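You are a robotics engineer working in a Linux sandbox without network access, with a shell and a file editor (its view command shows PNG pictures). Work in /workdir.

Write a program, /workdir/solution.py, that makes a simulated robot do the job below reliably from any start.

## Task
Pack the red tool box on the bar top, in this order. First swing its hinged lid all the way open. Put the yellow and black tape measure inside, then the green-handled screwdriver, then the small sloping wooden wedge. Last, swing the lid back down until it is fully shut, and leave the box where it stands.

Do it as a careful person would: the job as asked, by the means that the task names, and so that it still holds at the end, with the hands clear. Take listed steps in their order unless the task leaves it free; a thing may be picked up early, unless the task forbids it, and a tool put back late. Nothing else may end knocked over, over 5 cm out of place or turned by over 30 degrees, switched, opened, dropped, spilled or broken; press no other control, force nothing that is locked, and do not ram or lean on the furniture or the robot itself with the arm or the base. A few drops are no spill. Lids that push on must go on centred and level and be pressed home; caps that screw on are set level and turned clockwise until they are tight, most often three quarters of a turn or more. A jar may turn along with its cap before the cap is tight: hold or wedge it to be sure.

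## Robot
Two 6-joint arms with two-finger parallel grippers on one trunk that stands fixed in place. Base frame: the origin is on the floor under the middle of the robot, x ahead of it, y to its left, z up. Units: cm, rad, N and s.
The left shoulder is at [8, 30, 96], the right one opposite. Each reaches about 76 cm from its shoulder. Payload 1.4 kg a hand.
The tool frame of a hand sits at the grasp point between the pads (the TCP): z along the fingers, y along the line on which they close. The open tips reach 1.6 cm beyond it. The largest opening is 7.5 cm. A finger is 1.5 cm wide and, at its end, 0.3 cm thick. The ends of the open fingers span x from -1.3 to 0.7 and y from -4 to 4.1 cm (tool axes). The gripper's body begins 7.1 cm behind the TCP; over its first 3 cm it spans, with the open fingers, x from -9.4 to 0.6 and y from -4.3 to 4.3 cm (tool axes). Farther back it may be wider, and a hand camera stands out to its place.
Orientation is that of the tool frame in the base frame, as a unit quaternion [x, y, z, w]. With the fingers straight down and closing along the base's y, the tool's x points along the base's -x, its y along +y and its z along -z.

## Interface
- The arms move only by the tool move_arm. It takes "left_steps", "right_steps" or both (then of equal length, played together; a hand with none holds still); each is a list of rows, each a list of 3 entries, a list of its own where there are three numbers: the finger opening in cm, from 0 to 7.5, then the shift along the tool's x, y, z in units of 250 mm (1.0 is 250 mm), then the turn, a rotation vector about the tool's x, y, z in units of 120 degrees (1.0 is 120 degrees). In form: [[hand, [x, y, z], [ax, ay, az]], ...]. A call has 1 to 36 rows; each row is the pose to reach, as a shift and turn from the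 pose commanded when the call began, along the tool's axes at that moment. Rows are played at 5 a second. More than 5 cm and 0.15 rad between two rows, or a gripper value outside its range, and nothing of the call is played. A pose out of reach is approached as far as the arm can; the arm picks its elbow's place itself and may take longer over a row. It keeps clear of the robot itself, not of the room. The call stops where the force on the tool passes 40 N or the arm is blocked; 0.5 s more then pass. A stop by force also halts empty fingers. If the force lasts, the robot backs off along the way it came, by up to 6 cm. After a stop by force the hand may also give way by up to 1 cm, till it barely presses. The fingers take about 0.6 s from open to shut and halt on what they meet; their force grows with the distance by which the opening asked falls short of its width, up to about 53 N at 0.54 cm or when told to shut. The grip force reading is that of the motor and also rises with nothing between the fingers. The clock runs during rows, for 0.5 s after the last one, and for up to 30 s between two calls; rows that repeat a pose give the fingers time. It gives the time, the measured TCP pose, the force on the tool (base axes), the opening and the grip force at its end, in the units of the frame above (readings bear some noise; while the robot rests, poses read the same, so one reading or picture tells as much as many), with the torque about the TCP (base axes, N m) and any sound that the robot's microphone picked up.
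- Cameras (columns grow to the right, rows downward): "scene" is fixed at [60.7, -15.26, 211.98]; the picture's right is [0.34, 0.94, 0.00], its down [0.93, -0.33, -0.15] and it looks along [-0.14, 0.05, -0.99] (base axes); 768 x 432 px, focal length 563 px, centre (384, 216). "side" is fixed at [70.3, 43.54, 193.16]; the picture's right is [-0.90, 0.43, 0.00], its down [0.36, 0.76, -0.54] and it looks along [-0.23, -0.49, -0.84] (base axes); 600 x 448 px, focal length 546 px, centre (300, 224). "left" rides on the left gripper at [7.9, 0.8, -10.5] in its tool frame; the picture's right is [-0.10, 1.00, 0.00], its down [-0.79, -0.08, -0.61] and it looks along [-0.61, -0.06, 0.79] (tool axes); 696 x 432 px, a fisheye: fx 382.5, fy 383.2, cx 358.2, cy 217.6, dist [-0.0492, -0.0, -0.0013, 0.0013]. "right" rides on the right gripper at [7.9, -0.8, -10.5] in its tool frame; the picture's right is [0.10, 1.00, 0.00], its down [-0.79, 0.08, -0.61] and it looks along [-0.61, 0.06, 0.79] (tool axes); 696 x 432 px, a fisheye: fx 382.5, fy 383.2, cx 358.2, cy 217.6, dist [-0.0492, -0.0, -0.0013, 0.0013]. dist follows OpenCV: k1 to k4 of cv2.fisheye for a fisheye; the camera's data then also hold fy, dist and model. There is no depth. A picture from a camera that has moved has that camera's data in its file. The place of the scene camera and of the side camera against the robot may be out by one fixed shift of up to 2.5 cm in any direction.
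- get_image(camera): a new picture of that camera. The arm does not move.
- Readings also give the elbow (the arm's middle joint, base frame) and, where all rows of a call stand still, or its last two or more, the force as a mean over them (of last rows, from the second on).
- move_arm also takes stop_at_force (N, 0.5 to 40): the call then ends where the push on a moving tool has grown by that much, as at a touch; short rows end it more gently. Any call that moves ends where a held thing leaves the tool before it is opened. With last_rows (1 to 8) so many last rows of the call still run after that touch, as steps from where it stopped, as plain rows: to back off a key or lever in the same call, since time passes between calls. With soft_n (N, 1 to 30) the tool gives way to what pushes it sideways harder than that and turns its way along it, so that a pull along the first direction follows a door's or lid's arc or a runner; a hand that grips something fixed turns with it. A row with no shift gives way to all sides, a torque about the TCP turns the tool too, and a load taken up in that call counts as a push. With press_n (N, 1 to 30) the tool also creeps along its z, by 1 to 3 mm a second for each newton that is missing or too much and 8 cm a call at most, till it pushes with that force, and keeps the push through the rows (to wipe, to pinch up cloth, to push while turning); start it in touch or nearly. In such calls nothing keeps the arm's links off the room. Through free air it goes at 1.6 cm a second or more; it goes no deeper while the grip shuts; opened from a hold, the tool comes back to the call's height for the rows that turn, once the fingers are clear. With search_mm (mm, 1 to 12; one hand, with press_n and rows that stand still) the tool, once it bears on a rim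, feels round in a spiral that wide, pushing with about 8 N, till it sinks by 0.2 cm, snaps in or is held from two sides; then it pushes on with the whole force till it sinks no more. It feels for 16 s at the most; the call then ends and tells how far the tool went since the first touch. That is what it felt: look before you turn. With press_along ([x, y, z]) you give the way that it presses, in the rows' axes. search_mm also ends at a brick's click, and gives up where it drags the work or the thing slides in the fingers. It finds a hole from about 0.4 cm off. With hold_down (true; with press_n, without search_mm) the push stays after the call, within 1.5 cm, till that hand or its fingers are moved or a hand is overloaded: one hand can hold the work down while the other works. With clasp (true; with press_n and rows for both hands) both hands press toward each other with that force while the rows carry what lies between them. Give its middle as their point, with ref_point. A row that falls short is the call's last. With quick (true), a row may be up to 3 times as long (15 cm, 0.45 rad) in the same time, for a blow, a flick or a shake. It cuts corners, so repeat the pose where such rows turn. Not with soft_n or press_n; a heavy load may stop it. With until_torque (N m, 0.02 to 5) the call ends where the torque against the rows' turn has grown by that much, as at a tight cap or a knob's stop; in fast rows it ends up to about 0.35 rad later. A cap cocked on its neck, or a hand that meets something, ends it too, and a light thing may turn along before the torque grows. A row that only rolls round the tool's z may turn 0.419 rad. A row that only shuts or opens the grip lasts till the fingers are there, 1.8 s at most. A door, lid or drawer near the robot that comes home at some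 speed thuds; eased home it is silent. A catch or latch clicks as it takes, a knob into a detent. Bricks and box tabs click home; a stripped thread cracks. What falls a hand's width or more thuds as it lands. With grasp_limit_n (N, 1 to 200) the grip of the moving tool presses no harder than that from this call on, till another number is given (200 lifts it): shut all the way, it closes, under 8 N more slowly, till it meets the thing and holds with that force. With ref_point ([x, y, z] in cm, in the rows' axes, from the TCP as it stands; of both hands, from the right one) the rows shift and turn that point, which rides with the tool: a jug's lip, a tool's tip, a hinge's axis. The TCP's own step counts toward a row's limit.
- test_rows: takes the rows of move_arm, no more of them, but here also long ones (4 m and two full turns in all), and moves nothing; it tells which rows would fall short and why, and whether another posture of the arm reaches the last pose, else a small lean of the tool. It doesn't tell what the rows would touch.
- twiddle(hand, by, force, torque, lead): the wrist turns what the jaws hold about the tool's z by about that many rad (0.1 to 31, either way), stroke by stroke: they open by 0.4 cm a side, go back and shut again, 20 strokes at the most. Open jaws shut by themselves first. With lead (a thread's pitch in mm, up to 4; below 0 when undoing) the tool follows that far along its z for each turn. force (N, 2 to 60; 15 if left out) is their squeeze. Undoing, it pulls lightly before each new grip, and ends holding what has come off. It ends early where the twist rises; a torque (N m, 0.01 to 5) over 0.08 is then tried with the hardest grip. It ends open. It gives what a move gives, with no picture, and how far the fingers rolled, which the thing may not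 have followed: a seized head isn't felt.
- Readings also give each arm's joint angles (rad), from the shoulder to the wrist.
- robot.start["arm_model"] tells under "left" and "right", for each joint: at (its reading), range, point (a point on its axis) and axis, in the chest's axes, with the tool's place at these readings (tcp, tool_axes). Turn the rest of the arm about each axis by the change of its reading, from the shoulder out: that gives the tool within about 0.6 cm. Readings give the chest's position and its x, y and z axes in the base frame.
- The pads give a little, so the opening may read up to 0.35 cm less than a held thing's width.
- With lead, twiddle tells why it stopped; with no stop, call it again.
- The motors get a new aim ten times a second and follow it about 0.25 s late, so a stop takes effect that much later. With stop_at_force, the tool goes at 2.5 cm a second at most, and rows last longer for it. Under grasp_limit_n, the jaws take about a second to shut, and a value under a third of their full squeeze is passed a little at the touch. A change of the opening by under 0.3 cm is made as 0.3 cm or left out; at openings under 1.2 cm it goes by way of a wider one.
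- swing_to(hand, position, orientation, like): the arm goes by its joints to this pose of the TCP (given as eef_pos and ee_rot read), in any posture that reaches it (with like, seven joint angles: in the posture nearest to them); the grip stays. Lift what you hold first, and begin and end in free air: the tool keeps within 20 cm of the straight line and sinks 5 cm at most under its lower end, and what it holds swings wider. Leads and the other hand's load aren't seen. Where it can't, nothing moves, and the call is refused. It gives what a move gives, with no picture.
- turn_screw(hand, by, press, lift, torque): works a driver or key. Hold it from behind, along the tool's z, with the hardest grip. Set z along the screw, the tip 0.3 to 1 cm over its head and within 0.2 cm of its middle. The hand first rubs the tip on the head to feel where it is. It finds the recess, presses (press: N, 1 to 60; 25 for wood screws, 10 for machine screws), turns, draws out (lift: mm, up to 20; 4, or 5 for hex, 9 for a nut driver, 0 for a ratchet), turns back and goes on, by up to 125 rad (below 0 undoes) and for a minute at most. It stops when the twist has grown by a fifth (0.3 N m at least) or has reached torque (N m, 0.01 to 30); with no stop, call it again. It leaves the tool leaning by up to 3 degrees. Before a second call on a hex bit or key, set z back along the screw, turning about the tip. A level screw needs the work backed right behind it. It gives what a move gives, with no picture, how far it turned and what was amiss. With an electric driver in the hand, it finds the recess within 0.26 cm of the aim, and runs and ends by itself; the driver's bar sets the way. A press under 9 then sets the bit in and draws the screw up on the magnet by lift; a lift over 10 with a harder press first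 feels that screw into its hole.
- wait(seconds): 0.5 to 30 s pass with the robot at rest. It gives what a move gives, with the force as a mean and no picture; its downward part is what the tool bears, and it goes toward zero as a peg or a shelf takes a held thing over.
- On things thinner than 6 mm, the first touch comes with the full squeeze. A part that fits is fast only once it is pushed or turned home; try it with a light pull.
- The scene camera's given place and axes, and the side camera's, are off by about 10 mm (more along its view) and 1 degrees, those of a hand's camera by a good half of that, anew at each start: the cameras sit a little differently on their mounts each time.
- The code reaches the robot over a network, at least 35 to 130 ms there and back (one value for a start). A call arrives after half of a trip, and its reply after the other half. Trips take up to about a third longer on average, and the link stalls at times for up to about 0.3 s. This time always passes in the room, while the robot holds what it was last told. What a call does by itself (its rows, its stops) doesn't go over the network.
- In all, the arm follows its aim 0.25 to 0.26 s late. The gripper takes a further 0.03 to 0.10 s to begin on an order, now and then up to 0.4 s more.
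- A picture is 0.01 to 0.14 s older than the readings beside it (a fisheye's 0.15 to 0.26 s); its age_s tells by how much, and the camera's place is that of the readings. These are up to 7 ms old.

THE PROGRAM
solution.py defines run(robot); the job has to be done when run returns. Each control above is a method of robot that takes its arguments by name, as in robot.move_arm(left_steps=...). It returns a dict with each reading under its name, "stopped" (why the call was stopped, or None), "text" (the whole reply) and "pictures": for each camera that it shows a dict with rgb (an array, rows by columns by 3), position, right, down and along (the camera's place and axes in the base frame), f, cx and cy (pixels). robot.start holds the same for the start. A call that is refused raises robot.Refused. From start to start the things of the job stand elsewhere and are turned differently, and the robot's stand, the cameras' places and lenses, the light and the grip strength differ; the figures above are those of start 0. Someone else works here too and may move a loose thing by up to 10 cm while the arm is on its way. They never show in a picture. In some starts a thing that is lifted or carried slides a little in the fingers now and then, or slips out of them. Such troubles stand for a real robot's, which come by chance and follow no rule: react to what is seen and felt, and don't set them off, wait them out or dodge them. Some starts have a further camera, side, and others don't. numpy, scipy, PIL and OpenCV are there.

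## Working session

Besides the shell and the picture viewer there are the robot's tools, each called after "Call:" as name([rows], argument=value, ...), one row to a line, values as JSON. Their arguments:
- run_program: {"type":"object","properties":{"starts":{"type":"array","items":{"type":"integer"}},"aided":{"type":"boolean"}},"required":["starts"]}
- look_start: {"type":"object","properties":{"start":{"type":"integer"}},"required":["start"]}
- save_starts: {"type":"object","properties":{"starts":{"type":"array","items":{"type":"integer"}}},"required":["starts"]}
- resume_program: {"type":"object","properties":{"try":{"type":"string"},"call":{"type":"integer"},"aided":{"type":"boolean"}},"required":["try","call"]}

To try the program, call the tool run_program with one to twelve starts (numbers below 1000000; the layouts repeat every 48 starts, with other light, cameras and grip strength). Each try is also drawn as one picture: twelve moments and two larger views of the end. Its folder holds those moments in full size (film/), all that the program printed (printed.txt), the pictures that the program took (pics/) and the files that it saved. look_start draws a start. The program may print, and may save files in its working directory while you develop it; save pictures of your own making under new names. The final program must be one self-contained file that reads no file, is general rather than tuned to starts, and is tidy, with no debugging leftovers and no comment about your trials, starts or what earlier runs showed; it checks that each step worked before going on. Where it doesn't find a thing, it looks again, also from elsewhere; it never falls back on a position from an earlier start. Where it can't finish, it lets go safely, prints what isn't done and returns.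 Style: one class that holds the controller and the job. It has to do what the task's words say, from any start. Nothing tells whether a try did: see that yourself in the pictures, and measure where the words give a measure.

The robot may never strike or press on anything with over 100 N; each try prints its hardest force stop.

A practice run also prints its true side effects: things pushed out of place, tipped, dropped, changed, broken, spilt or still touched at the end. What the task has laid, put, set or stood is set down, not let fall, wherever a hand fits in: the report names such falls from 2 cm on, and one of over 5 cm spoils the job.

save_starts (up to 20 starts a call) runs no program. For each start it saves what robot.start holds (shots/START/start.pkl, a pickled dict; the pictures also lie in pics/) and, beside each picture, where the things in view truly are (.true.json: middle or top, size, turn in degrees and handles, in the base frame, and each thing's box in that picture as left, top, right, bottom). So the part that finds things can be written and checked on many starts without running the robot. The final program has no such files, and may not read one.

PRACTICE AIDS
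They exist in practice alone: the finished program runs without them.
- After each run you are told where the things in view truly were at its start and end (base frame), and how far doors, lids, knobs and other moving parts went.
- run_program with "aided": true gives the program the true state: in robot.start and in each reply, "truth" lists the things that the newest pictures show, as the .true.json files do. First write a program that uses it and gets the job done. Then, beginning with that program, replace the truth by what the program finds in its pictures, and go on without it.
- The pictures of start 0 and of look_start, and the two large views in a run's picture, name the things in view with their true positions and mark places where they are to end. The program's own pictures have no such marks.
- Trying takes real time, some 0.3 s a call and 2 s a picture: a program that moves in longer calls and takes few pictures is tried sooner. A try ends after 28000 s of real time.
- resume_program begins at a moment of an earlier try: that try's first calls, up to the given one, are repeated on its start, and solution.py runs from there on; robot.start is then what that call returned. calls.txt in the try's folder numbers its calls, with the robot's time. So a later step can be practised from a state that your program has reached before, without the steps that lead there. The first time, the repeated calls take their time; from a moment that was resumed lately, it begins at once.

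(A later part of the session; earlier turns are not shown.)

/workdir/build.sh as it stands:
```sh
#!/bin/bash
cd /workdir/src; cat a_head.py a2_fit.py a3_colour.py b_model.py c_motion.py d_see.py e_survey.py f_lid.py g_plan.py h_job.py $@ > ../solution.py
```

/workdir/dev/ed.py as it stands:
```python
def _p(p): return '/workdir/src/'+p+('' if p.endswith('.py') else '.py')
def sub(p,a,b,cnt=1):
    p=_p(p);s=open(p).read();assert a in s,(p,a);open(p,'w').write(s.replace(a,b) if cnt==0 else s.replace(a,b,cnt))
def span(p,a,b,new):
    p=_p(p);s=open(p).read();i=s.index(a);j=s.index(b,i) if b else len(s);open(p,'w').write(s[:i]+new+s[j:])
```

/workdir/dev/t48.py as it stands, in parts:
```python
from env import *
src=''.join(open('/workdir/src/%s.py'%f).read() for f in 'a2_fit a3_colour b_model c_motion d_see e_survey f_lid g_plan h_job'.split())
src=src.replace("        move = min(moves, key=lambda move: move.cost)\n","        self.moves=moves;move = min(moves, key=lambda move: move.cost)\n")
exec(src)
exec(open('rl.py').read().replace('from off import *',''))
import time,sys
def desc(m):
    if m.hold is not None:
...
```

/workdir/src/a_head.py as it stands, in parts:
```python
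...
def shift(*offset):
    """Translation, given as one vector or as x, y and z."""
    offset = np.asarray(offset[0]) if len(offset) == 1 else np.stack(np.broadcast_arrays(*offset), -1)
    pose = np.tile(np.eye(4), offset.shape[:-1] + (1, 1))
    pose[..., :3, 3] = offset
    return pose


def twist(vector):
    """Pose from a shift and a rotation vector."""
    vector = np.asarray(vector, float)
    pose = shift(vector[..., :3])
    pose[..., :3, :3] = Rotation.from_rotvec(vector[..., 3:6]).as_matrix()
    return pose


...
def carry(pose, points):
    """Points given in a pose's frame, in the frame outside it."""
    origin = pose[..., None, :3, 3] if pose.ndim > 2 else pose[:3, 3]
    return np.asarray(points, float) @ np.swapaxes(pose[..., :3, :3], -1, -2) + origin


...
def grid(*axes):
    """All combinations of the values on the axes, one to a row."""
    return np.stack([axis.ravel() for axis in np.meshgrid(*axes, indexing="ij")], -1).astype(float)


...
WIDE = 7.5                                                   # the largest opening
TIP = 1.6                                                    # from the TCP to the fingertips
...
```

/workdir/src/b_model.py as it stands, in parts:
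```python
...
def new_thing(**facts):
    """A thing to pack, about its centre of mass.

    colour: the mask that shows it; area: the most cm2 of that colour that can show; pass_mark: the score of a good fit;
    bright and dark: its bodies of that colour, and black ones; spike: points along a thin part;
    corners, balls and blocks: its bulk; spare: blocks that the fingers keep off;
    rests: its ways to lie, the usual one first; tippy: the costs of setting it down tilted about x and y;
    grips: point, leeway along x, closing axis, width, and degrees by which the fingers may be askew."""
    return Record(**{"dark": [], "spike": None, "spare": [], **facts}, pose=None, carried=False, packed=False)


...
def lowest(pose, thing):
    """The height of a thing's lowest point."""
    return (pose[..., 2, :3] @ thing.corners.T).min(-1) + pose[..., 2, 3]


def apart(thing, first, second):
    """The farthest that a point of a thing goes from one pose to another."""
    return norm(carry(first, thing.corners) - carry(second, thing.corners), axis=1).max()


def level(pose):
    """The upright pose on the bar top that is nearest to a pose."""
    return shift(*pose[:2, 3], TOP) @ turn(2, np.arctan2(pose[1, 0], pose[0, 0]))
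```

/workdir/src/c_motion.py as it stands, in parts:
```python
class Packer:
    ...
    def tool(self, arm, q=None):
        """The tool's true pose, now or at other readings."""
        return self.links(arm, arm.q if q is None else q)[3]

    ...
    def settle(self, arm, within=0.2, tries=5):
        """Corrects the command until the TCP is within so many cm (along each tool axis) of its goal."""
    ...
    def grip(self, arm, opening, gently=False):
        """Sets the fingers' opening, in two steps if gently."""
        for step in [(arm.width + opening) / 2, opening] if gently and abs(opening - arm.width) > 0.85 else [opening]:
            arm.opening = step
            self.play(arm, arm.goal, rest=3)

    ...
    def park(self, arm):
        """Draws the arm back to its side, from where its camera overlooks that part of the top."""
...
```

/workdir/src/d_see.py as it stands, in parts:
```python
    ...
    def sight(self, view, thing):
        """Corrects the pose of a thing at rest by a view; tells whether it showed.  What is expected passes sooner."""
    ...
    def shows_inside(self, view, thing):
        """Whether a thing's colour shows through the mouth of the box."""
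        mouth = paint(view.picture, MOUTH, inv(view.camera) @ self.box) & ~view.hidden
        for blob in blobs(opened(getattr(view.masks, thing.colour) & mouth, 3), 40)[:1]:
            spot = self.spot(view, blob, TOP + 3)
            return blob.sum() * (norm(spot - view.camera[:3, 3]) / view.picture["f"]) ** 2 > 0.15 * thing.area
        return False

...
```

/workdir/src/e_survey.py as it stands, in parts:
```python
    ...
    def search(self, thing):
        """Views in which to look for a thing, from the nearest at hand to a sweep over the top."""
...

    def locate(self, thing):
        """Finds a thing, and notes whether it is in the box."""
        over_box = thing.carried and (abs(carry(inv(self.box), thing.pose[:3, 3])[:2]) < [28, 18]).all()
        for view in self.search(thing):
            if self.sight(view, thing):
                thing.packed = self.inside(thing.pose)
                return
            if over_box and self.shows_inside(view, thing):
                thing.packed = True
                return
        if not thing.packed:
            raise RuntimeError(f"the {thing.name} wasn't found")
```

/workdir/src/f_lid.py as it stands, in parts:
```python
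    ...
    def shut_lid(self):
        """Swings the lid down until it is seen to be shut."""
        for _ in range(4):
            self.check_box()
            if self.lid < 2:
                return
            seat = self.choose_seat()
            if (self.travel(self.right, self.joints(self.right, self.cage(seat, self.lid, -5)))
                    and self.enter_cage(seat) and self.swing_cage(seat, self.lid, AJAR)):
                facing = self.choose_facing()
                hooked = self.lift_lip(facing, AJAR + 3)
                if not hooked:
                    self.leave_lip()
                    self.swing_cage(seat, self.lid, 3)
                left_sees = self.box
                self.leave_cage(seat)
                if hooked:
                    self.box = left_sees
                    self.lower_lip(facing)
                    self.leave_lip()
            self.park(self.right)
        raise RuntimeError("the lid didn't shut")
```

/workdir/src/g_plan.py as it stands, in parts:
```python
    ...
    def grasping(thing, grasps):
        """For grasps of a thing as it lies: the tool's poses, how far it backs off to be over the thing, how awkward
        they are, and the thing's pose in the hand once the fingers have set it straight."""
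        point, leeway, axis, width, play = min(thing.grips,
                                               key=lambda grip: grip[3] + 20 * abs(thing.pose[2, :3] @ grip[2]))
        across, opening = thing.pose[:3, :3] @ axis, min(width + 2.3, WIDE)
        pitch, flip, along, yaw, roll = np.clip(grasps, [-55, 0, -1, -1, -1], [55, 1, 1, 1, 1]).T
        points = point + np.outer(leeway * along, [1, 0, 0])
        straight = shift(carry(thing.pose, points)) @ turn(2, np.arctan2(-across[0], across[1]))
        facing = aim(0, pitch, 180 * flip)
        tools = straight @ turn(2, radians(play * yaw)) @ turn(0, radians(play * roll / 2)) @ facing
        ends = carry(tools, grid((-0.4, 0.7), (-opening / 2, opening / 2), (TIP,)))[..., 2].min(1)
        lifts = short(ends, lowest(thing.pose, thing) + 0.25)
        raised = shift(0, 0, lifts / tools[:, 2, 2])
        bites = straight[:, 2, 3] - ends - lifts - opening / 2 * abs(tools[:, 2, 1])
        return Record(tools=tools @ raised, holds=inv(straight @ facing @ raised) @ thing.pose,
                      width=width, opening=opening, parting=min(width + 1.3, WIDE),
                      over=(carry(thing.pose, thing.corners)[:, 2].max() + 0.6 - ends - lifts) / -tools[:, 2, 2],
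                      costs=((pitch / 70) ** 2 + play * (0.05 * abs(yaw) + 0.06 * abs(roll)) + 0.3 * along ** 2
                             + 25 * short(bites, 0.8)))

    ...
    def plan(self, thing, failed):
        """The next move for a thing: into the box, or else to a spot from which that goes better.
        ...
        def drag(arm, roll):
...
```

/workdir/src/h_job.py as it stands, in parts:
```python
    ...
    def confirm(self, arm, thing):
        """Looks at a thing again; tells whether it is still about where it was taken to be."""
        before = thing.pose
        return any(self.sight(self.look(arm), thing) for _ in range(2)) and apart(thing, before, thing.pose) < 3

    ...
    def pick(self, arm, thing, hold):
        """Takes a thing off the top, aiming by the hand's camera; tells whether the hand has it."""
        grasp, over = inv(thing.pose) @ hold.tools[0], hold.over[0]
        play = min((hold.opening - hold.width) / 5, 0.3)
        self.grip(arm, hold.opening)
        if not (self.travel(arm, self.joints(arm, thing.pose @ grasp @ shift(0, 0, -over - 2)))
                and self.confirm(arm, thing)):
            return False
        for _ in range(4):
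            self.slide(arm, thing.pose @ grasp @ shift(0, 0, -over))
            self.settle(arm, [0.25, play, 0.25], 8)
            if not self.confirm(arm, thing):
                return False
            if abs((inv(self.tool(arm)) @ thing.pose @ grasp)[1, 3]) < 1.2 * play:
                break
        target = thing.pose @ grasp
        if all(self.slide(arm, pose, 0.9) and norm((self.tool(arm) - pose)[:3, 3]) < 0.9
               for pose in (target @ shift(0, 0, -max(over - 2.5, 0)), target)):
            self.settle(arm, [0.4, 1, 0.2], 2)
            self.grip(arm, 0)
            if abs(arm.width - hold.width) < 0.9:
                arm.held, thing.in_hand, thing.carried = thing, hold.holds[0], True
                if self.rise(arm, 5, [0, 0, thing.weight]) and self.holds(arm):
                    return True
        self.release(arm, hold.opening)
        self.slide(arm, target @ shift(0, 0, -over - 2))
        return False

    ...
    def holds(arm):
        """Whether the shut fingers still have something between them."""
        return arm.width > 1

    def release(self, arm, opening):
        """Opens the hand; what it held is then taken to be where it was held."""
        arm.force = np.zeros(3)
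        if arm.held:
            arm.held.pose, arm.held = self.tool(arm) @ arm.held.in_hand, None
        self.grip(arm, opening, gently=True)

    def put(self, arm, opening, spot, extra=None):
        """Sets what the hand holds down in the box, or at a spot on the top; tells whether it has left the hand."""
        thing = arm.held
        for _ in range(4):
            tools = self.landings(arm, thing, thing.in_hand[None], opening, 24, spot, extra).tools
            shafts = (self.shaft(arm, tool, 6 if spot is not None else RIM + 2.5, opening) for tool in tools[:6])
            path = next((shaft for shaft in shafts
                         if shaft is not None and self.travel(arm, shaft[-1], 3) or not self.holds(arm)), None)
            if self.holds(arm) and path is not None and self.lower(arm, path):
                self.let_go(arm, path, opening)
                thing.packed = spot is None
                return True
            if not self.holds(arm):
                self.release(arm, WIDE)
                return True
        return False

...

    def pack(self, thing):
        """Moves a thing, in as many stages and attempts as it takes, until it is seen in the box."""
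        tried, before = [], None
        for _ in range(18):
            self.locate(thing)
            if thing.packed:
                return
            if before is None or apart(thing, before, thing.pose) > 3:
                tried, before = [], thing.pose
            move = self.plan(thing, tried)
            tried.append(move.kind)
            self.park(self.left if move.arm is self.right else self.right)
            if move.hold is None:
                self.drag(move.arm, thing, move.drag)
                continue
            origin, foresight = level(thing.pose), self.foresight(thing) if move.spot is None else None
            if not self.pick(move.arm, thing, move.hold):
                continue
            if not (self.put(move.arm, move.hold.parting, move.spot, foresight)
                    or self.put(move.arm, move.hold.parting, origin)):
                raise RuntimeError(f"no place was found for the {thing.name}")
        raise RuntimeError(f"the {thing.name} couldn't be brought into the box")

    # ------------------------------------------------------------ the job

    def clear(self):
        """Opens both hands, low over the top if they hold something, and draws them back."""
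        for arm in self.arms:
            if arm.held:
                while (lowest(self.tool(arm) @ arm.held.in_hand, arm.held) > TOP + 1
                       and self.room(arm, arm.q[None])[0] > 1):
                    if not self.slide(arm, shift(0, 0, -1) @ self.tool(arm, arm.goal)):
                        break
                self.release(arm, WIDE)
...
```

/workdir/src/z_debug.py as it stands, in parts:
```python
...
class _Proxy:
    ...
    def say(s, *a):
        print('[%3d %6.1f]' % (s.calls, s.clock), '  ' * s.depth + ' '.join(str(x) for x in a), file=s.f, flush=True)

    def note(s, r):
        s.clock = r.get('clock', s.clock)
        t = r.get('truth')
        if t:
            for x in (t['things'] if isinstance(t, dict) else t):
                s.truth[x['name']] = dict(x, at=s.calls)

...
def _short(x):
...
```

View /workdir/runs/030_start211034/film.png

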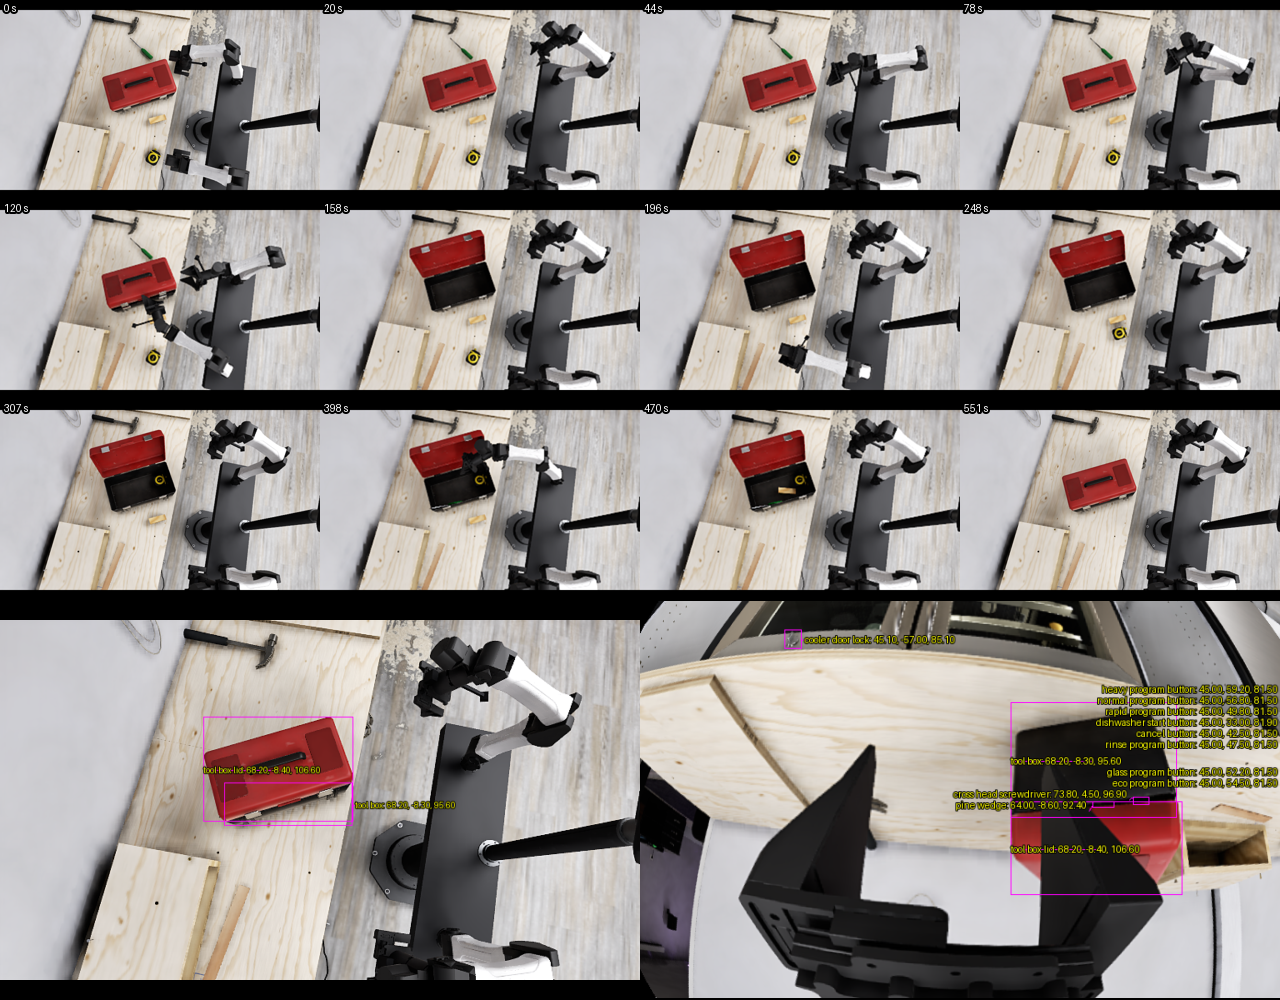

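```bash
cd /workdir && cat src/z_debug.py | head -90; grep -h -o -i "stopped[^|]\{0,90\}" runs/02[0-8]*/trace.txt runs/030*/trace.txt | sed -E 's/[0-9.]+/N/g' | sort | uniq -c | sort -rn | head -20
```

```text
# ======================= development only =======================
import pickle as _pickle, time as _time, traceback as _tb, os as _os
np.set_printoptions(precision=2, suppress=True, linewidth=200)
_NAMES = {'tape measure': ('tape measure', (0, 0, 0)), 'screwdriver': ('cross head screwdriver', (-3.4, 0, 0)), 'wedge': ('pine wedge', (1.83, 0, -.83))}


class _Proxy:
    def __init__(s, robot):
        s.r, s.start, s.Refused = robot, robot.start, robot.Refused
        s.calls, s.clock, s.truth, s.f, s.depth, s.log, s.P = 0, 0, {}, open('trace.txt', 'w'), 0, [], None
        s.note(robot.start)

    def say(s, *a):
        print('[%3d %6.1f]' % (s.calls, s.clock), '  ' * s.depth + ' '.join(str(x) for x in a), file=s.f, flush=True)

    def note(s, r):
        s.clock = r.get('clock', s.clock)
        t = r.get('truth')
        if t:
            for x in (t['things'] if isinstance(t, dict) else t):
                s.truth[x['name']] = dict(x, at=s.calls)

    def __getattr__(s, name):
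        def call(**k):
            s.calls += 1
            try:
                r = getattr(s.r, name)(**k)
            except s.Refused as e:
                s.say('REFUSED', name, e)
                raise
            s.note(r)
            if name == 'get_image':
                P = s.P
                s.log.append(dict(call=s.calls, cam=k['camera'], p=r['pictures'][k['camera']], truth=dict(s.truth), state=_state(P)))
                s.say('picture', len(s.log) - 1, k['camera'])
            else:
                s.last = r
                extra = [l for l in r['text'].splitlines() if 'so far' not in l and any(w in l.lower() for w in ('sound', 'reach', 'stop', 'heard', 'thud', 'click', 'left the', 'slip'))]
                if r['stopped'] or extra:
                    s.say('!!', name, r['stopped'], extra)
                for h in ('left', 'right'):
                    if h + '_steps' in k and s.verbose:
                        s.say('.', h, len(k[h + '_steps']), 'w %.2f' % r[h + '_gripper_width'], 'F', np.array(r[h + '_wrist_force']), 'pos', np.array(r[h + '_eef_pos']))
            return r
        return call
    verbose = True


def _state(P):
    keys = ('offsets', 'base', 'opening', 'force', 'q', 'width', 'mount', 'sent', 'goal', 'command', 'bias', 'way')
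    return dict(box=P.box, lid=P.lid, fixed=dict(P.fixed),
                arms={a.name: dict({k: getattr(a, k, None) for k in keys}, held=a.held.name if a.held else None) for a in P.arms},
                things={t.name: dict(pose=t.pose, packed=t.packed, carried=t.carried, in_hand=getattr(t, 'in_hand', None)) for t in P.things})


def _short(x):
    if isinstance(x, Record):
        if hasattr(x, 'name'): return x.name
        if hasattr(x, 'picture'): return 'view'
        if hasattr(x, 'cost') and hasattr(x, 'arm'):
            return 'move(%s %s cost %.1f)' % (x.arm.name, 'drag%d'%x.kind[2]+str(x.drag.moves[0][:2,3]) if x.hold is None else 'direct' if x.spot is None else 'stage' + _short(x.spot), x.cost)
        if hasattr(x, 'costs'): return 'n=%d %s' % (len(x.costs), x.costs[:3])
        return 'rec'
    if isinstance(x, np.ndarray):
        if x.shape == (4, 4): return '<%s z%s>' % (x[:3, 3], x[:3, 2])
        return str(x) if x.size < 8 else 'arr%s' % (x.shape,)
    if isinstance(x, float): return '%.2f' % x
    if isinstance(x, list) and len(x) and isinstance(x[0], Record): return 'list'
    return str(x)


def _versus(P, name, args):
    T = P.robot.truth
    if P.box is None: return ''
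    if name in ('follow_box', 'check_box', 'calibrate', 'swing_cage', 'swing_hook'):
        s = 'box %s %.1f lid %.1f' % (P.box[:3, 3], np.degrees(np.arctan2(P.box[1, 0], P.box[0, 0])), P.lid)
        if name == 'swing_hook': s += ' aloft %.2f' % P.aloft(P.left)
        if 'tool box' in T: s += ' | true %s %s lid %s' % (T['tool box']['centre'], T['tool box'].get('yaw'), T.get('tool box lid', {}).get('now'))
        return s
    if name in ('sight', 'locate'):
        th = args[-1]
        if th.pose is None: return ''
        s = _short(th.pose) + ' yaw %.0f' % np.degrees(np.arctan2(th.pose[1, 0], th.pose[0, 0]))
        k, o = _NAMES[th.name]
        if k in T:
            O = shift(T[k]['centre']) @ turn(2, radians(T[k]['yaw'])) @ shift(o)
            s += ' s%.2f' % getattr(P, 'score', 0) + ' | err %s %.0f deg' % (th.pose[:3, 3] - O[:3, 3], np.degrees(norm(untwist(inv(O) @ th.pose)[3:])))
        return s
      6 stopped in row N (right hand): the force on the tool passed its limit at N N (the readings are f
      2 stopped in row N (right hand): the held thing left the tool; the commanded pose is now the measu
      2 stopped in row N (left hand): the force on the tool passed its limit at N N (the readings are fr
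```

```bash
cd /workdir && ls runs | wc -l; grep -l -i "slip\|left the\|no longer" runs/*/trace.txt runs/*/printed.txt runs/*/calls.txt 2>/dev/null | head -30; head -5 runs/030_start211034/calls.txt
```

```text
97
runs/030_start211034/trace.txt
1 0.9 s swing_to
2 2.9 s move_arm
3 3.8 s swing_to
4 5.8 s move_arm
5 8.9 s move_arm
```

```bash
cd /workdir && grep -n "left the tool" runs/*/trace.txt | cut -c1-330; grep -n -B14 -A6 "left the tool" runs/030_start211034/trace.txt | cut -c1-220; grep -n "passed its limit" runs/02[5-8]*/trace.txt runs/030*/trace.txt | cut -c1-200
```

```text
runs/030_start211034/trace.txt:401:[154  397.9]       !! move_arm stopped in row 32 (right hand): the held thing left the tool; the commanded pose is now the measured one ['heard: thud', 'stopped in row 32 (right hand): the held thing left the tool; the commanded pose is now the measured one']
387-[149  373.4]     = confirm(right, screwdriver) -> True  
388-[150  375.6]       . right 6 w 4.90 F [-8.5  1.8 -1.6] pos [ 69.32 -33.38  94.86]
389-[150  375.6]     = slide(right, <[ 68.65 -33.99  93.7 ] z[ 0.72  0.36 -0.6 ]>, 0.90) -> True miss [ 0.06 -0.05  0.01  0.    0.    0.  ] w 4.90 
390-[151  377.4]       . right 6 w 4.90 F [-9.4  1.6 -0.7] pos [ 71.02 -32.4   93.35]
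391-[151  377.4]     = slide(right, <[ 70.44 -33.11  92.23] z[ 0.72  0.36 -0.6 ]>, 0.90) -> True miss [ 0.03 -0.16  0.05  0.01  0.    0.  ] w 4.90 
392-[151  377.4]     = settle(right, [0.4, 1, 0.2], 2) -> True miss [ 0.03 -0.16  0.05  0.01  0.    0.  ] w 4.90 
393-[152  379.1]       . right 4 w 2.48 F [-3.4 -0.4  1.1] pos [ 71.29 -32.25  93.71]
394-[152  379.1]     = grip(right, 0) -> None miss [ 0.51 -0.32  0.02  0.01  0.02  0.  ] w 2.48 
395-[153  382.5]       . right 11 w 2.48 F [ 7.8 -0.9 -0.5] pos [ 69.41 -34.92  97.56]
396-[153  382.5]     = rise(right, 5, [0, 0, 0.9]) -> True  
397-[153  382.5]     = holds(right) -> True w 2.48 s0.00 in_hand [-0.95  3.13 -2.24] 
398-[153  382.5]   < pick -> True  
399-[153  382.5]   > put(right, 3.90, None, <function Packer.foresight.<locals>.rate at 0x7fd2e2ee0a40>)
400-[153  382.5]     = landings(right, screwdriver, arr(1, 4, 4), 3.90, 24, None, <function Packer.foresight.<locals>.rate at 0x7fd2e2ee0a40>) -> n=24 [0.45 0.46 0.46]  (3s cpu)
401:[154  397.9]       !! move_arm stopped in row 32 (right hand): the held thing left the tool; the commanded pose is now the measured one ['heard: thud', 'stopped in row 32 (right hand): the held thing left the tool; t
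402-[154  397.9]       . right 36 w 0.00 F [ 1.5 -0.1  1.1] pos [ 66.   -12.14 114.34]
403-[155  398.7]       = restart(right) -> None  
404-[155  398.7]     = travel(right, [0.23 0.75 0.84 0.32 1.31 0.23], 3) -> False miss [ 0. -0. -0.  0. -0.  0.] w 0.00 (4s cpu)
405-[155  398.7]     = holds(right) -> False w 0.00 s0.00 in_hand [-0.95  3.13 -2.24] 
406-[155  398.7]     = holds(right) -> False w 0.00 s0.00 in_hand [-0.95  3.13 -2.24] 
407-[155  398.7]     = holds(right) -> False w 0.00 s0.00 in_hand [-0.95  3.13 -2.24] 
runs/025_start4026/trace.txt:317:[122  296.3]       !! move_arm stopped in row 9 (left hand): the force on the tool passed its limit at 40 N (the readings are from after the stop); the commanded pose 
```

```bash
cd /workdir && grep -c "confirm.*-> False" runs/02[5-8]*/trace.txt runs/030*/trace.txt | grep -v ":0"; for f in $(grep -l "confirm.*-> False" runs/02[5-8]*/trace.txt runs/030*/trace.txt); do echo == $f; grep -E "= sight|= confirm|= plan" $f | grep -B3 "confirm.*False" | cut -c1-170 | tail -4; done
```

```text
runs/030_start209278/trace.txt:1
== runs/030_start209278/trace.txt
[215  541.2]     = sight(view, wedge) -> True <[56.33  8.86 90.23] z[-0. -0.  1.]> yaw 30 
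[218  577.4]       = sight(view, wedge) -> False <[56.33  8.86 90.23] z[-0. -0.  1.]> yaw 30 
[219  577.4]       = sight(view, wedge) -> False <[56.33  8.86 90.23] z[-0. -0.  1.]> yaw 30 
[219  577.4]     = confirm(left, wedge) -> False  
```

```bash
cd /workdir/dev && cp ../old/src_ctx8/g_plan.py ../src/g_plan.py && python - <<'E'
from ed import *
sub('g_plan','''        ends = carry(tools, grid((-0.4, 0.7), (-opening / 2, opening / 2), (TIP,)))[..., 2].min(1)
''','''        ends = carry(tools, [(-0.4, 0, TIP), (0.7, 0, TIP)])[..., 2].min(1)
''')
sub('g_plan','''        move = min(moves, key=lambda move: move.cost)
        if move.cost > 45:
            raise RuntimeError(f"the {thing.name} is out of reach")
        return move
''','''        return min(moves, key=lambda move: move.cost)
''')
sub('f_lid','''            if self.lid < 2:
                return
''','''            if self.lid < 0.9:
                return
''')
sub('b_model','''**facts}, pose=None, carried=False, packed=False)''','''**facts},
                  pose=None, carried=False, fallen=False, packed=False)''')
span('e_survey','    def locate(self, thing):',None,'''    def locate(self, thing):
        """Finds a thing; tells whether it is in the box.  There a glimpse will do, unless it has fallen."""
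        over_box = thing.carried and (abs(carry(inv(self.box), thing.pose[:3, 3])[:2]) < [28, 18]).all()
        glimpses = 0
        for view in self.search(thing):
            if self.sight(view, thing):
                return self.inside(thing.pose)
            glimpses += over_box and self.shows_inside(view, thing)
            if glimpses > 5 * thing.fallen:
                break
        if not (glimpses or thing.packed):
            raise RuntimeError(f"the {thing.name} wasn't found")
        thing.packed = True
        return True

''')
sub('h_job','''            self.settle(arm, [0.4, 1, 0.2], 2)
            self.grip(arm, 0)
''','''            self.settle(arm, [0.4, 1, 0.2], 2)
            if abs(target[2, 1]) > 0.08:     # a rolled hand sinks deeper as its lower finger comes in
                self.grip(arm, hold.width + 0.5)
                self.settle(arm, [0.25, 1, 0.2], 1)
            self.grip(arm, 0)
''')
sub('h_job','''                thing.packed = spot is None
                return True
            if not self.holds(arm):
                self.release(arm, WIDE)
                return True
''','''                thing.packed, thing.fallen = spot is None, False
                return True
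            if not self.holds(arm):
                self.release(arm, WIDE)
                thing.pose, thing.fallen = level(thing.pose) @ shift(0, 0, -lowest(np.eye(4), thing)), True
                return True
''')
span('h_job','    def pack(self, thing):','    # ------------------------------------------------------------ the job','''    def pack(self, thing):
        """Moves a thing, in as many stages and attempts as it takes, until it is seen in the box.

        What slips into the box is taken again and set down, if it can be made out and a hand fits in."""
        tried, before = [], None
        for _ in range(18):
            inside = self.locate(thing)
            if inside and (thing.packed or not thing.fallen):
                break
            thing.packed = False
            if before is None or apart(thing, before, thing.pose) > 3:
                tried, before = [], thing.pose
            move = self.plan(thing, tried)
            if move.cost > (16 if inside else 45):
                break
            tried.append(move.kind)
            self.park(self.left if move.arm is self.right else self.right)
            if move.hold is None:
                self.drag(move.arm, thing, move.drag)
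                continue
            origin, foresight = level(thing.pose), self.foresight(thing) if move.spot is None else None
            if not self.pick(move.arm, thing, move.hold):
                continue
            if not (self.put(move.arm, move.hold.parting, move.spot, foresight)
                    or self.put(move.arm, move.hold.parting, origin)):
                raise RuntimeError(f"no place was found for the {thing.name}")
        thing.packed = inside
        if not inside:
            raise RuntimeError(f"the {thing.name} couldn't be brought into the box")
        if thing.fallen:
            print(f"The {thing.name} slipped into the box and lies as it fell.")

''')
sub('z_debug',"carried=t.carried,","carried=t.carried, fallen=t.fallen,")
E
sed -i 's/^src=src.replace(.*$/src=src.replace("        return min(moves, key=lambda move: move.cost)\\n","        self.moves=moves;return min(moves, key=lambda move: move.cost)\\n")/' t48.py; OMP_NUM_THREADS=1 python t48.py; sed -n 90,146p ../src/z_debug.py
```

```text
030_start211034 33 [ 73.7 -36.5  90.6] -33.0 box [67.8 -9.2] 28.0 11.6
   ('direct', 'left') 331.8 roll 17 tilt 57
   ('direct', 'right') 9.7 roll 17 tilt 50
   ('drag', 'right', 0) 53.7 move [-15.5 -16.3] own 48.5
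   ('drag', 'right', 90) 29.1 move [-19.1   1.8] own 24.0
   ('drag', 'right', -90) 27.5 move [-20.    4.5] own 21.4
027_start3002 38 [ 73.3 -36.9  91.3] -33.0 box [67.6 -9.2] 28.0 8.4
   ('direct', 'left') 331.0 roll 17 tilt 57
   ('direct', 'right') 12.0 roll 17 tilt 50
   ('drag', 'right', 0) 58.5 move [-20.   -8.8] own 48.7
   ('drag', 'right', 90) 33.0 move [-18.8   3.2] own 22.0
   ('drag', 'right', -90) 32.3 move [-19.6   2.2] own 22.9
        return s
    if name == 'holds' and args[0].held:
        a = args[0]; th = a.held; k, o = _NAMES[th.name]; s = 'w %.2f s%.2f in_hand %s' % (a.width, getattr(P, 'score', 0), untwist(th.in_hand)[[0, 2, 4]])
        if k in T and T[k]['at'] >= P.robot.calls:
            E = P.tool(a) @ th.in_hand @ shift(-np.array(o))
            G = P.box[:3, 3] + [0, 0, 6.1] - T['tool box']['centre']
            s += ' | true-est %s tilt %s est %.0f' % (P.tool(a)[:3, :3].T @ (T[k]['centre'] + G - E[:3, 3]), T[k].get('tilt'), np.degrees(np.arccos(E[2, 2])))
        return s
    if name in ('settle', 'slide', 'travel', 'grip'):
        a = args[0]
        return 'miss %s w %.2f' % (untwist(inv(P.tool(a)) @ P.tool(a, a.goal)), a.width) + (' lid %s box %s' % (T['tool box lid']['now'], T['tool box']['centre'][:2]) if 'tool box lid' in T and 'tool box' in T and T['tool box lid']['now'] < 30 else '')
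    return ''


def _holds(self, arm):
    R = self.robot
    if arm.held and R.log[-1]['call'] != R.calls and R.start.get('truth'): R.get_image(camera=arm.name)
    return arm.width > 1
Packer.holds = _holds


def _wrap(name, enter):
    f = getattr(Packer, name)

    def g(self, *a, **k):
        R = self.robot
        head = '%s(%s)' % (name, ', '.join(_short(x) for x in a))
        if enter: R.say('>', head)
        R.depth += 1; t = _time.process_time()
        try:
            r = f(self, *a, **k)
        finally:
            R.depth -= 1
        t = _time.process_time() - t
        R.say('<' if enter else '=', name if enter else head, '->', _short(r), _versus(self, name, a), '(%.0fs cpu)' % t if t > 2 else '')
        return r
    setattr(Packer, name, g)


for _n in ('survey open_lid shut_lid pack check_box locate plan drag pick put lower let_go lift_lip lower_lip leave_lip enter_cage leave_cage release clear inspect').split():
    if hasattr(Packer, _n): _wrap(_n, True)
for _n in ('find_box follow_box calibrate sight holds shows_inside confirm settle slide travel rise grip swing_cage swing_hook choose_seat choose_facing landings restart').split():
    if hasattr(Packer, _n): _wrap(_n, False)


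def run(robot):
    R = _Proxy(robot)
    P = R.P = Packer(R)
    try:
        P.run()
    except Exception:
        R.say(_tb.format_exc()); print(_tb.format_exc()[-600:])
    finally:
        for e in R.log:
            e['p'] = dict(e['p'], rgb=cv2.imencode('.png', e['p']['rgb'])[1])
        _pickle.dump(dict(log=R.log, start={k: v for k, v in robot.start.items()}), open('log.pkl', 'wb'))
        print('calls', R.calls, 'clock %.0f' % R.clock, 'cpu %.0f' % _time.process_time())
```

```bash
cd /workdir && cat > src/z_inject2.py <<'E'


# ======================= development only: made-up slips over the box, to test the recovery =======================
_rng = np.random.default_rng()
_get0 = _Proxy.__getattr__
_done = set()


def _get(s, name):
    call = _get0(s, name)
    if name != 'move_arm': return call
    def f(**k):
        (key, rows), = k.items()
        arm = s.P.left if key[0] == 'l' else s.P.right
        if arm.held and rows[0][0] == 0 and arm.held.name not in _done and len(rows) > 6:
            rel = twist([np.r_[np.multiply(r[1], 25), np.multiply(r[2], radians(120))] for r in rows])
            at = (inv(s.P.box) @ s.P.tool(arm) @ rel @ arm.held.in_hand)[:, :3, 3]
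            over = np.flatnonzero((abs(at[:, 0]) < 15) & (abs(at[:, 1]) < 6) & (at[:, 2] > 8))
            if len(over):
                _done.add(arm.held.name)
                n = int(_rng.choice(over)) + 1
                w = min(arm.width + 1.5, 7.5)
                r = call(**{key: (rows[:n] + [[w] + rows[n - 1][1:]] * 4)[:36]})
                s.P.note(r); s.say('INJECT !! drop', _short(s.P.tool(arm) @ arm.held.in_hand))
                r = call(**{key: [[0.0, [0, 0, 0], [0, 0, 0]]]})
                return dict(r, stopped='slip')
        return call(**k)
    return f
_Proxy.__getattr__ = _get
E
./build.sh z_debug.py && python dev/lint.py | head
```

```text
once: ['as_matrix', 'prepend', 'indexing', 'qhull_options', 'map', 'fx', 'minlength', 'endpoint', 'orientation', 'as_quat', 'like', 'filter', 'loss', 'f_scale', 'x_scale', 'index', 'next', 'pop', 'precision', 'suppress', 'linewidth', 'file', 'flush', '__getattr__', 'cam', 'state', 'splitlines', 'setattr', 'dump']
no doc: ['run', '_state', '_short', '_versus', '_holds', '_wrap', 'run', '__init__']
1882 lines; >120: 15 >130: 14
```

Call:
run_program(starts=[211034,3002,26,74], aided=true)

```text
start 211034: the program ran to its end; ended at 588 s after 243 calls; force stops 0; side effects: none; picture: runs/031_start211034/film.png
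truly, at the start (base frame, cm): tool box lid middle [67.9, -8.1, 106.2], turned to -0.0 degrees (shut 0.0, open 105.0); tape measure middle [51.2, 31.4, 91.7], turned -107.0 degrees; tool box middle [68.0, -8.2, 95.6], turned -150.0 degrees; cross head screwdriver middle [75.7, -38.2, 90.8], turned -33.0 degrees; pine wedge middle [53.4, 8.1, 92.0], turned 30.0 degrees; dishwasher start button middle [45.0, 33.0, 81.9], slid to -0.0 (shut 0.0, open 0.2); tape hook middle [46.5, 28.3, 91.7], slid to -0.0 (shut 0.0, open 60.0); rapid program button middle [45.0, 49.8, 81.5], slid to -0.0 (shut 0.0, open 0.2); glass program button middle [45.0, 52.2, 81.5], slid to -0.0 (shut 0.0, open 0.2); cooler door lock middle [45.1, -57.0, 85.1], turned to 0.0 degrees (shut 90.0, open 0.0); eco program button middle [45.0, 54.5, 81.5], slid to -0.0 (shut 0.0, open 0.2); normal program button middle [45.0, 56.8, 81.5], slid to -0.0 (shut 0.0, open 0.2); heavy program button middle [45.0, 59.2, 81.5], slid to -0.0 (shut 0.0, open 0.2); cooler top wine rack middle [74.4, -27.2, 71.0], slid to 0.0 (shut 0.0, open 30.0); cooler wine door middle [47.2, -25.8, 49.4], turned to 0.0 degrees (shut 0.0, open 100.0); beer bottle middle [66.1, -29.8, 55.7], turned -90.0 degrees
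truly, at the end (base frame, cm): tool box lid middle [68.2, -8.3, 106.2], turned to -0.0 degrees (shut 0.0, open 105.0); tape measure middle [68.7, -13.5, 92.1], turned -169.0 degrees; tool box middle [68.2, -8.4, 95.6], turned -150.0 degrees; cross head screwdriver middle [72.8, -0.8, 91.2], turned 32.0 degrees; pine wedge middle [60.3, -14.9, 92.4], turned -72.0 degrees; dishwasher start button middle [45.0, 33.0, 81.9], slid to -0.0 (shut 0.0, open 0.2); cancel button middle [45.0, 42.5, 81.5], slid to -0.0 (shut 0.0, open 0.2); rinse program button middle [45.0, 47.5, 81.5], slid to -0.0 (shut 0.0, open 0.2); rapid program button middle [45.0, 49.8, 81.5], slid to -0.0 (shut 0.0, open 0.2); cooler door lock middle [45.1, -57.0, 85.1], turned to 0.0 degrees (shut 90.0, open 0.0); glass program button middle [45.0, 52.2, 81.5], slid to -0.0 (shut 0.0, open 0.2); eco program button middle [45.0, 54.5, 81.5], slid to -0.0 (shut 0.0, open 0.2); normal program button middle [45.0, 56.8, 81.5], slid to -0.0 (shut 0.0, open 0.2); heavy program button middle [45.0, 59.2, 81.5], slid to -0.0 (shut 0.0, open 0.2)
truly, parts that move: tool box lid turns from 0 (shut) to 105 (open) degrees: -0 at the start, -0 to 105 on the way, -0 at the end; dishwasher start button slides from 0 (shut) to 2 (open) mm: -0 at the start, -0 to -0 on the way, -0 at the end; tape hook slides from 0 (shut) to 600 (open) mm: -0 at the start, -0 to -0 on the way, -0 at the end; rapid program button slides from 0 (shut) to 2 (open) mm: -0 at the start, -0 to -0 on the way, -0 at the end; glass program button slides from 0 (shut) to 2 (open) mm: -0 at the start, -0 to -0 on the way, -0 at the end; cooler door lock turns from 90 (shut) to 0 (open) degrees: 0 at the start, 0 to 0 on the way, 0 at the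 end; eco program button slides from 0 (shut) to 2 (open) mm: -0 at the start, -0 to -0 on the way, -0 at the end; normal program button slides from 0 (shut) to 2 (open) mm: -0 at the start, -0 to -0 on the way, -0 at the end
Done: the box is packed and shut.
calls 243 clock 588 cpu 151

start 3002: the program ran to its end; ended at 561 s after 243 calls; force stops 0; side effects: none; picture: runs/031_start3002/film.png
truly, at the start (base frame, cm): tool box lid middle [67.9, -8.1, 106.2], turned to -0.0 degrees (shut 0.0, open 105.0); tape measure middle [51.2, 31.4, 91.7], turned -107.0 degrees; tool box middle [68.0, -8.2, 95.6], turned -150.0 degrees; cross head screwdriver middle [75.7, -38.2, 90.8], turned -33.0 degrees; pine wedge middle [53.4, 8.1, 92.0], turned 30.0 degrees; dishwasher start button middle [45.0, 33.0, 81.9], slid to -0.0 (shut 0.0, open 0.2); tape measure lock middle [50.9, 26.6, 91.7], slid to 0.0 (shut 0.0, open 1.3); rinse program button middle [45.0, 47.5, 81.5], slid to -0.0 (shut 0.0, open 0.2); rapid program button middle [45.0, 49.8, 81.5], slid to -0.0 (shut 0.0, open 0.2); glass program button middle [45.0, 52.2, 81.5], slid to -0.0 (shut 0.0, open 0.2); cooler door lock middle [45.1, -57.0, 85.1], turned to 0.0 degrees (shut 90.0, open 0.0); eco program button middle [45.0, 54.5, 81.5], slid to -0.0 (shut 0.0, open 0.2); normal program button middle [45.0, 56.8, 81.5], slid to -0.0 (shut 0.0, open 0.2); heavy program button middle [45.0, 59.2, 81.5], slid to -0.0 (shut 0.0, open 0.2); cooler top wine rack middle [74.4, -27.2, 71.0], slid to 0.0 (shut 0.0, open 30.0); beer bottle middle [66.1, -17.8, 64.9], turned -90.0 degrees
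truly, at the end (base frame, cm): tool box lid middle [68.1, -8.3, 106.2], turned to -0.0 degrees (shut 0.0, open 105.0); tape measure middle [69.2, -11.8, 92.1], turned -176.0 degrees; tool box middle [68.2, -8.4, 95.6], turned -150.0 degrees; cross head screwdriver middle [73.5, -1.6, 91.2], turned 25.0 degrees; pine wedge middle [60.0, -15.8, 92.4], turned -55.0 degrees; dishwasher start button middle [45.0, 33.0, 81.9], slid to -0.0 (shut 0.0, open 0.2); cancel button middle [45.0, 42.5, 81.5], slid to -0.0 (shut 0.0, open 0.2); rinse program button middle [45.0, 47.5, 81.5], slid to -0.0 (shut 0.0, open 0.2); rapid program button middle [45.0, 49.8, 81.5], slid to -0.0 (shut 0.0, open 0.2); cooler door lock middle [45.1, -57.0, 85.1], turned to 0.0 degrees (shut 90.0, open 0.0); glass program button middle [45.0, 52.2, 81.5], slid to -0.0 (shut 0.0, open 0.2); eco program button middle [45.0, 54.5, 81.5], slid to -0.0 (shut 0.0, open 0.2); normal program button middle [45.0, 56.8, 81.5], slid to -0.0 (shut 0.0, open 0.2); heavy program button middle [45.0, 59.2, 81.5], slid to -0.0 (shut 0.0, open 0.2)
truly, parts that move: tool box lid turns from 0 (shut) to 105 (open) degrees: -0 at the start, -0 to 105 on the way, -0 at the end; dishwasher start button slides from 0 (shut) to 2 (open) mm: -0 at the start, -0 to -0 on the way, -0 at the end; tape measure lock slides from 0 (shut) to 13 (open) mm: 0 at the start, 0 to 0 on the way, 0 at the end; rinse program button slides from 0 (shut) to 2 (open) mm: -0 at the start, -0 to -0 on the way, -0 at the end; rapid program button slides from 0 (shut) to 2 (open) mm: -0 at the start, -0 to -0 on the way, -0 at the end; glass program button slides from 0 (shut) to 2 (open) mm: -0 at the start, -0 to -0 on the way, -0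 at the end; cooler door lock turns from 90 (shut) to 0 (open) degrees: 0 at the start, 0 to 0 on the way, 0 at the end; eco program button slides from 0 (shut) to 2 (open) mm: -0 at the start, -0 to -0 on the way, -0 at the end
Done: the box is packed and shut.
calls 243 clock 561 cpu 126

start 26: the program ran to its end; ended at 491 s after 208 calls; force stops 0; side effects: none; picture: runs/031_start26/film.png
truly, at the start (base frame, cm): tool box lid middle [67.9, -8.1, 106.2], turned to -0.0 degrees (shut 0.0, open 105.0); tape measure middle [51.2, 31.4, 91.7], turned -107.0 degrees; tool box middle [68.0, -8.2, 95.6], turned -150.0 degrees; cross head screwdriver middle [75.7, -38.2, 90.8], turned -33.0 degrees; pine wedge middle [53.4, 8.1, 92.0], turned 30.0 degrees; dishwasher start button middle [45.0, 33.0, 81.9], slid to -0.0 (shut 0.0, open 0.2); tape hook middle [46.5, 28.3, 91.7], slid to -0.0 (shut 0.0, open 60.0); tape measure lock middle [50.9, 26.6, 91.7], slid to 0.0 (shut 0.0, open 1.3); rinse program button middle [45.0, 47.5, 81.5], slid to -0.0 (shut 0.0, open 0.2); rapid program button middle [45.0, 49.8, 81.5], slid to -0.0 (shut 0.0, open 0.2); glass program button middle [45.0, 52.2, 81.5], slid to -0.0 (shut 0.0, open 0.2); cooler door lock middle [45.1, -57.0, 85.1], turned to 0.0 degrees (shut 90.0, open 0.0); eco program button middle [45.0, 54.5, 81.5], slid to -0.0 (shut 0.0, open 0.2); normal program button middle [45.0, 56.8, 81.5], slid to -0.0 (shut 0.0, open 0.2); heavy program button middle [45.0, 59.2, 81.5], slid to -0.0 (shut 0.0, open 0.2); cooler top wine rack middle [74.4, -27.2, 71.0], slid to 0.0 (shut 0.0, open 30.0)
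truly, at the end (base frame, cm): tool box lid middle [68.2, -8.3, 106.2], turned to -0.0 degrees (shut 0.0, open 105.0); tape measure middle [57.6, -16.9, 92.1], turned -148.0 degrees; tool box middle [68.3, -8.4, 95.6], turned -151.0 degrees; cross head screwdriver middle [72.0, -3.0, 91.2], turned 20.0 degrees; pine wedge middle [65.9, -10.8, 92.4], turned 5.0 degrees; dishwasher start button middle [45.0, 33.0, 81.9], slid to -0.0 (shut 0.0, open 0.2); tape measure lock middle [54.2, -20.4, 92.1], slid to 0.0 (shut 0.0, open 1.3); cancel button middle [45.0, 42.5, 81.5], slid to -0.0 (shut 0.0, open 0.2); rinse program button middle [45.0, 47.5, 81.5], slid to -0.0 (shut 0.0, open 0.2); rapid program button middle [45.0, 49.8, 81.5], slid to -0.0 (shut 0.0, open 0.2); cooler door lock middle [45.1, -57.0, 85.1], turned to 0.0 degrees (shut 90.0, open 0.0); glass program button middle [45.0, 52.2, 81.5], slid to -0.0 (shut 0.0, open 0.2); eco program button middle [45.0, 54.5, 81.5], slid to -0.0 (shut 0.0, open 0.2); normal program button middle [45.0, 56.8, 81.5], slid to -0.0 (shut 0.0, open 0.2); heavy program button middle [45.0, 59.2, 81.5], slid to -0.0 (shut 0.0, open 0.2)
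truly, parts that move: tool box lid turns from 0 (shut) to 105 (open) degrees: -0 at the start, -0 to 105 on the way, -0 at the end; dishwasher start button slides from 0 (shut) to 2 (open) mm: -0 at the start, -0 to -0 on the way, -0 at the end; tape hook slides from 0 (shut) to 600 (open) mm: -0 at the start, -0 to -0 on the way, -0 at the end; tape measure lock slides from 0 (shut) to 13 (open) mm: 0 at the start, 0 to 0.1 on the way, 0 at the end; rinse program button slides from 0 (shut) to 2 (open) mm: -0 at the start, -0 to -0 on the way, -0 at the end; rapid program button slides from 0 (shut) to 2 (open) mm: -0 at the start, -0 to -0 on the way, -0 at the end; glass program button slides from 0 (shut) to 2 (open) mm: -0 at the start, -0 to -0 on the way, -0 at the end; cooler door lock turns from 90 (shut) to 0 (open) degrees: 0 at the start, 0 to 0 on the way, 0 at the end
Done: the box is packed and shut.
calls 208 clock 491 cpu 119

start 74: the program ran to its end; ended at 546 s after 232 calls; force stops 0; side effects: none; picture: runs/031_start74/film.png
truly, at the start (base frame, cm): tool box lid middle [67.9, -8.1, 106.2], turned to -0.0 degrees (shut 0.0, open 105.0); tape measure middle [51.2, 31.4, 91.7], turned -107.0 degrees; tool box middle [68.0, -8.2, 95.6], turned -150.0 degrees; cross head screwdriver middle [75.7, -38.2, 90.8], turned -33.0 degrees; pine wedge middle [53.4, 8.1, 92.0], turned 30.0 degrees; dishwasher start button middle [45.0, 33.0, 81.9], slid to -0.0 (shut 0.0, open 0.2); tape hook middle [46.5, 28.3, 91.7], slid to -0.0 (shut 0.0, open 60.0); tape measure lock middle [50.9, 26.6, 91.7], slid to 0.0 (shut 0.0, open 1.3); rinse program button middle [45.0, 47.5, 81.5], slid to -0.0 (shut 0.0, open 0.2); rapid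 program button middle [45.0, 49.8, 81.5], slid to -0.0 (shut 0.0, open 0.2); glass program button middle [45.0, 52.2, 81.5], slid to -0.0 (shut 0.0, open 0.2); cooler door lock middle [45.1, -57.0, 85.1], turned to 0.0 degrees (shut 90.0, open 0.0); eco program button middle [45.0, 54.5, 81.5], slid to -0.0 (shut 0.0, open 0.2); normal program button middle [45.0, 56.8, 81.5], slid to -0.0 (shut 0.0, open 0.2); heavy program button middle [45.0, 59.2, 81.5], slid to -0.0 (shut 0.0, open 0.2); cooler top wine rack middle [74.4, -27.2, 71.0], slid to 0.0 (shut 0.0, open 30.0)
truly, at the end (base frame, cm): tool box lid middle [67.9, -8.1, 106.2], turned to -0.0 degrees (shut 0.0, open 105.0); tape measure middle [68.1, -4.9, 92.1], turned -150.0 degrees; tool box middle [68.0, -8.2, 95.6], turned -150.0 degrees; cross head screwdriver middle [75.5, -9.3, 91.2], turned 31.0 degrees; pine wedge middle [60.2, -14.8, 92.4], turned -59.0 degrees; dishwasher start button middle [45.0, 33.0, 81.9], slid to -0.0 (shut 0.0, open 0.2); cancel button middle [45.0, 42.5, 81.5], slid to -0.0 (shut 0.0, open 0.2); rinse program button middle [45.0, 47.5, 81.5], slid to -0.0 (shut 0.0, open 0.2); rapid program button middle [45.0, 49.8, 81.5], slid to -0.0 (shut 0.0, open 0.2); cooler door lock middle [45.1, -57.0, 85.1], turned to 0.0 degrees (shut 90.0, open 0.0); glass program button middle [45.0, 52.2, 81.5], slid to -0.0 (shut 0.0, open 0.2); eco program button middle [45.0, 54.5, 81.5], slid to -0.0 (shut 0.0, open 0.2); normal program button middle [45.0, 56.8, 81.5], slid to -0.0 (shut 0.0, open 0.2); heavy program button middle [45.0, 59.2, 81.5], slid to -0.0 (shut 0.0, open 0.2)
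truly, parts that move: tool box lid turns from 0 (shut) to 105 (open) degrees: -0 at the start, -0 to 105 on the way, -0 at the end; dishwasher start button slides from 0 (shut) to 2 (open) mm: -0 at the start, -0 to -0 on the way, -0 at the end; tape hook slides from 0 (shut) to 600 (open) mm: -0 at the start, -0 to -0 on the way, -0 at the end; tape measure lock slides from 0 (shut) to 13 (open) mm: 0 at the start, 0 to 0 on the way, 0 at the end; rinse program button slides from 0 (shut) to 2 (open) mm: -0 at the start, -0 to -0 on the way, -0 at the end; rapid program button slides from 0 (shut) to 2 (open) mm: -0 at the start, -0 to -0 on the way, -0 at the end; glass program button slides from 0 (shut) to 2 (open) mm: -0 at the start, -0 to -0 on the way, -0 at the end; cooler door lock turns from 90 (shut) to 0 (open) degrees: 0 at the start, 0 to 0 on the way, 0 at the end
Done: the box is packed and shut.
calls 232 clock 546 cpu 132
```

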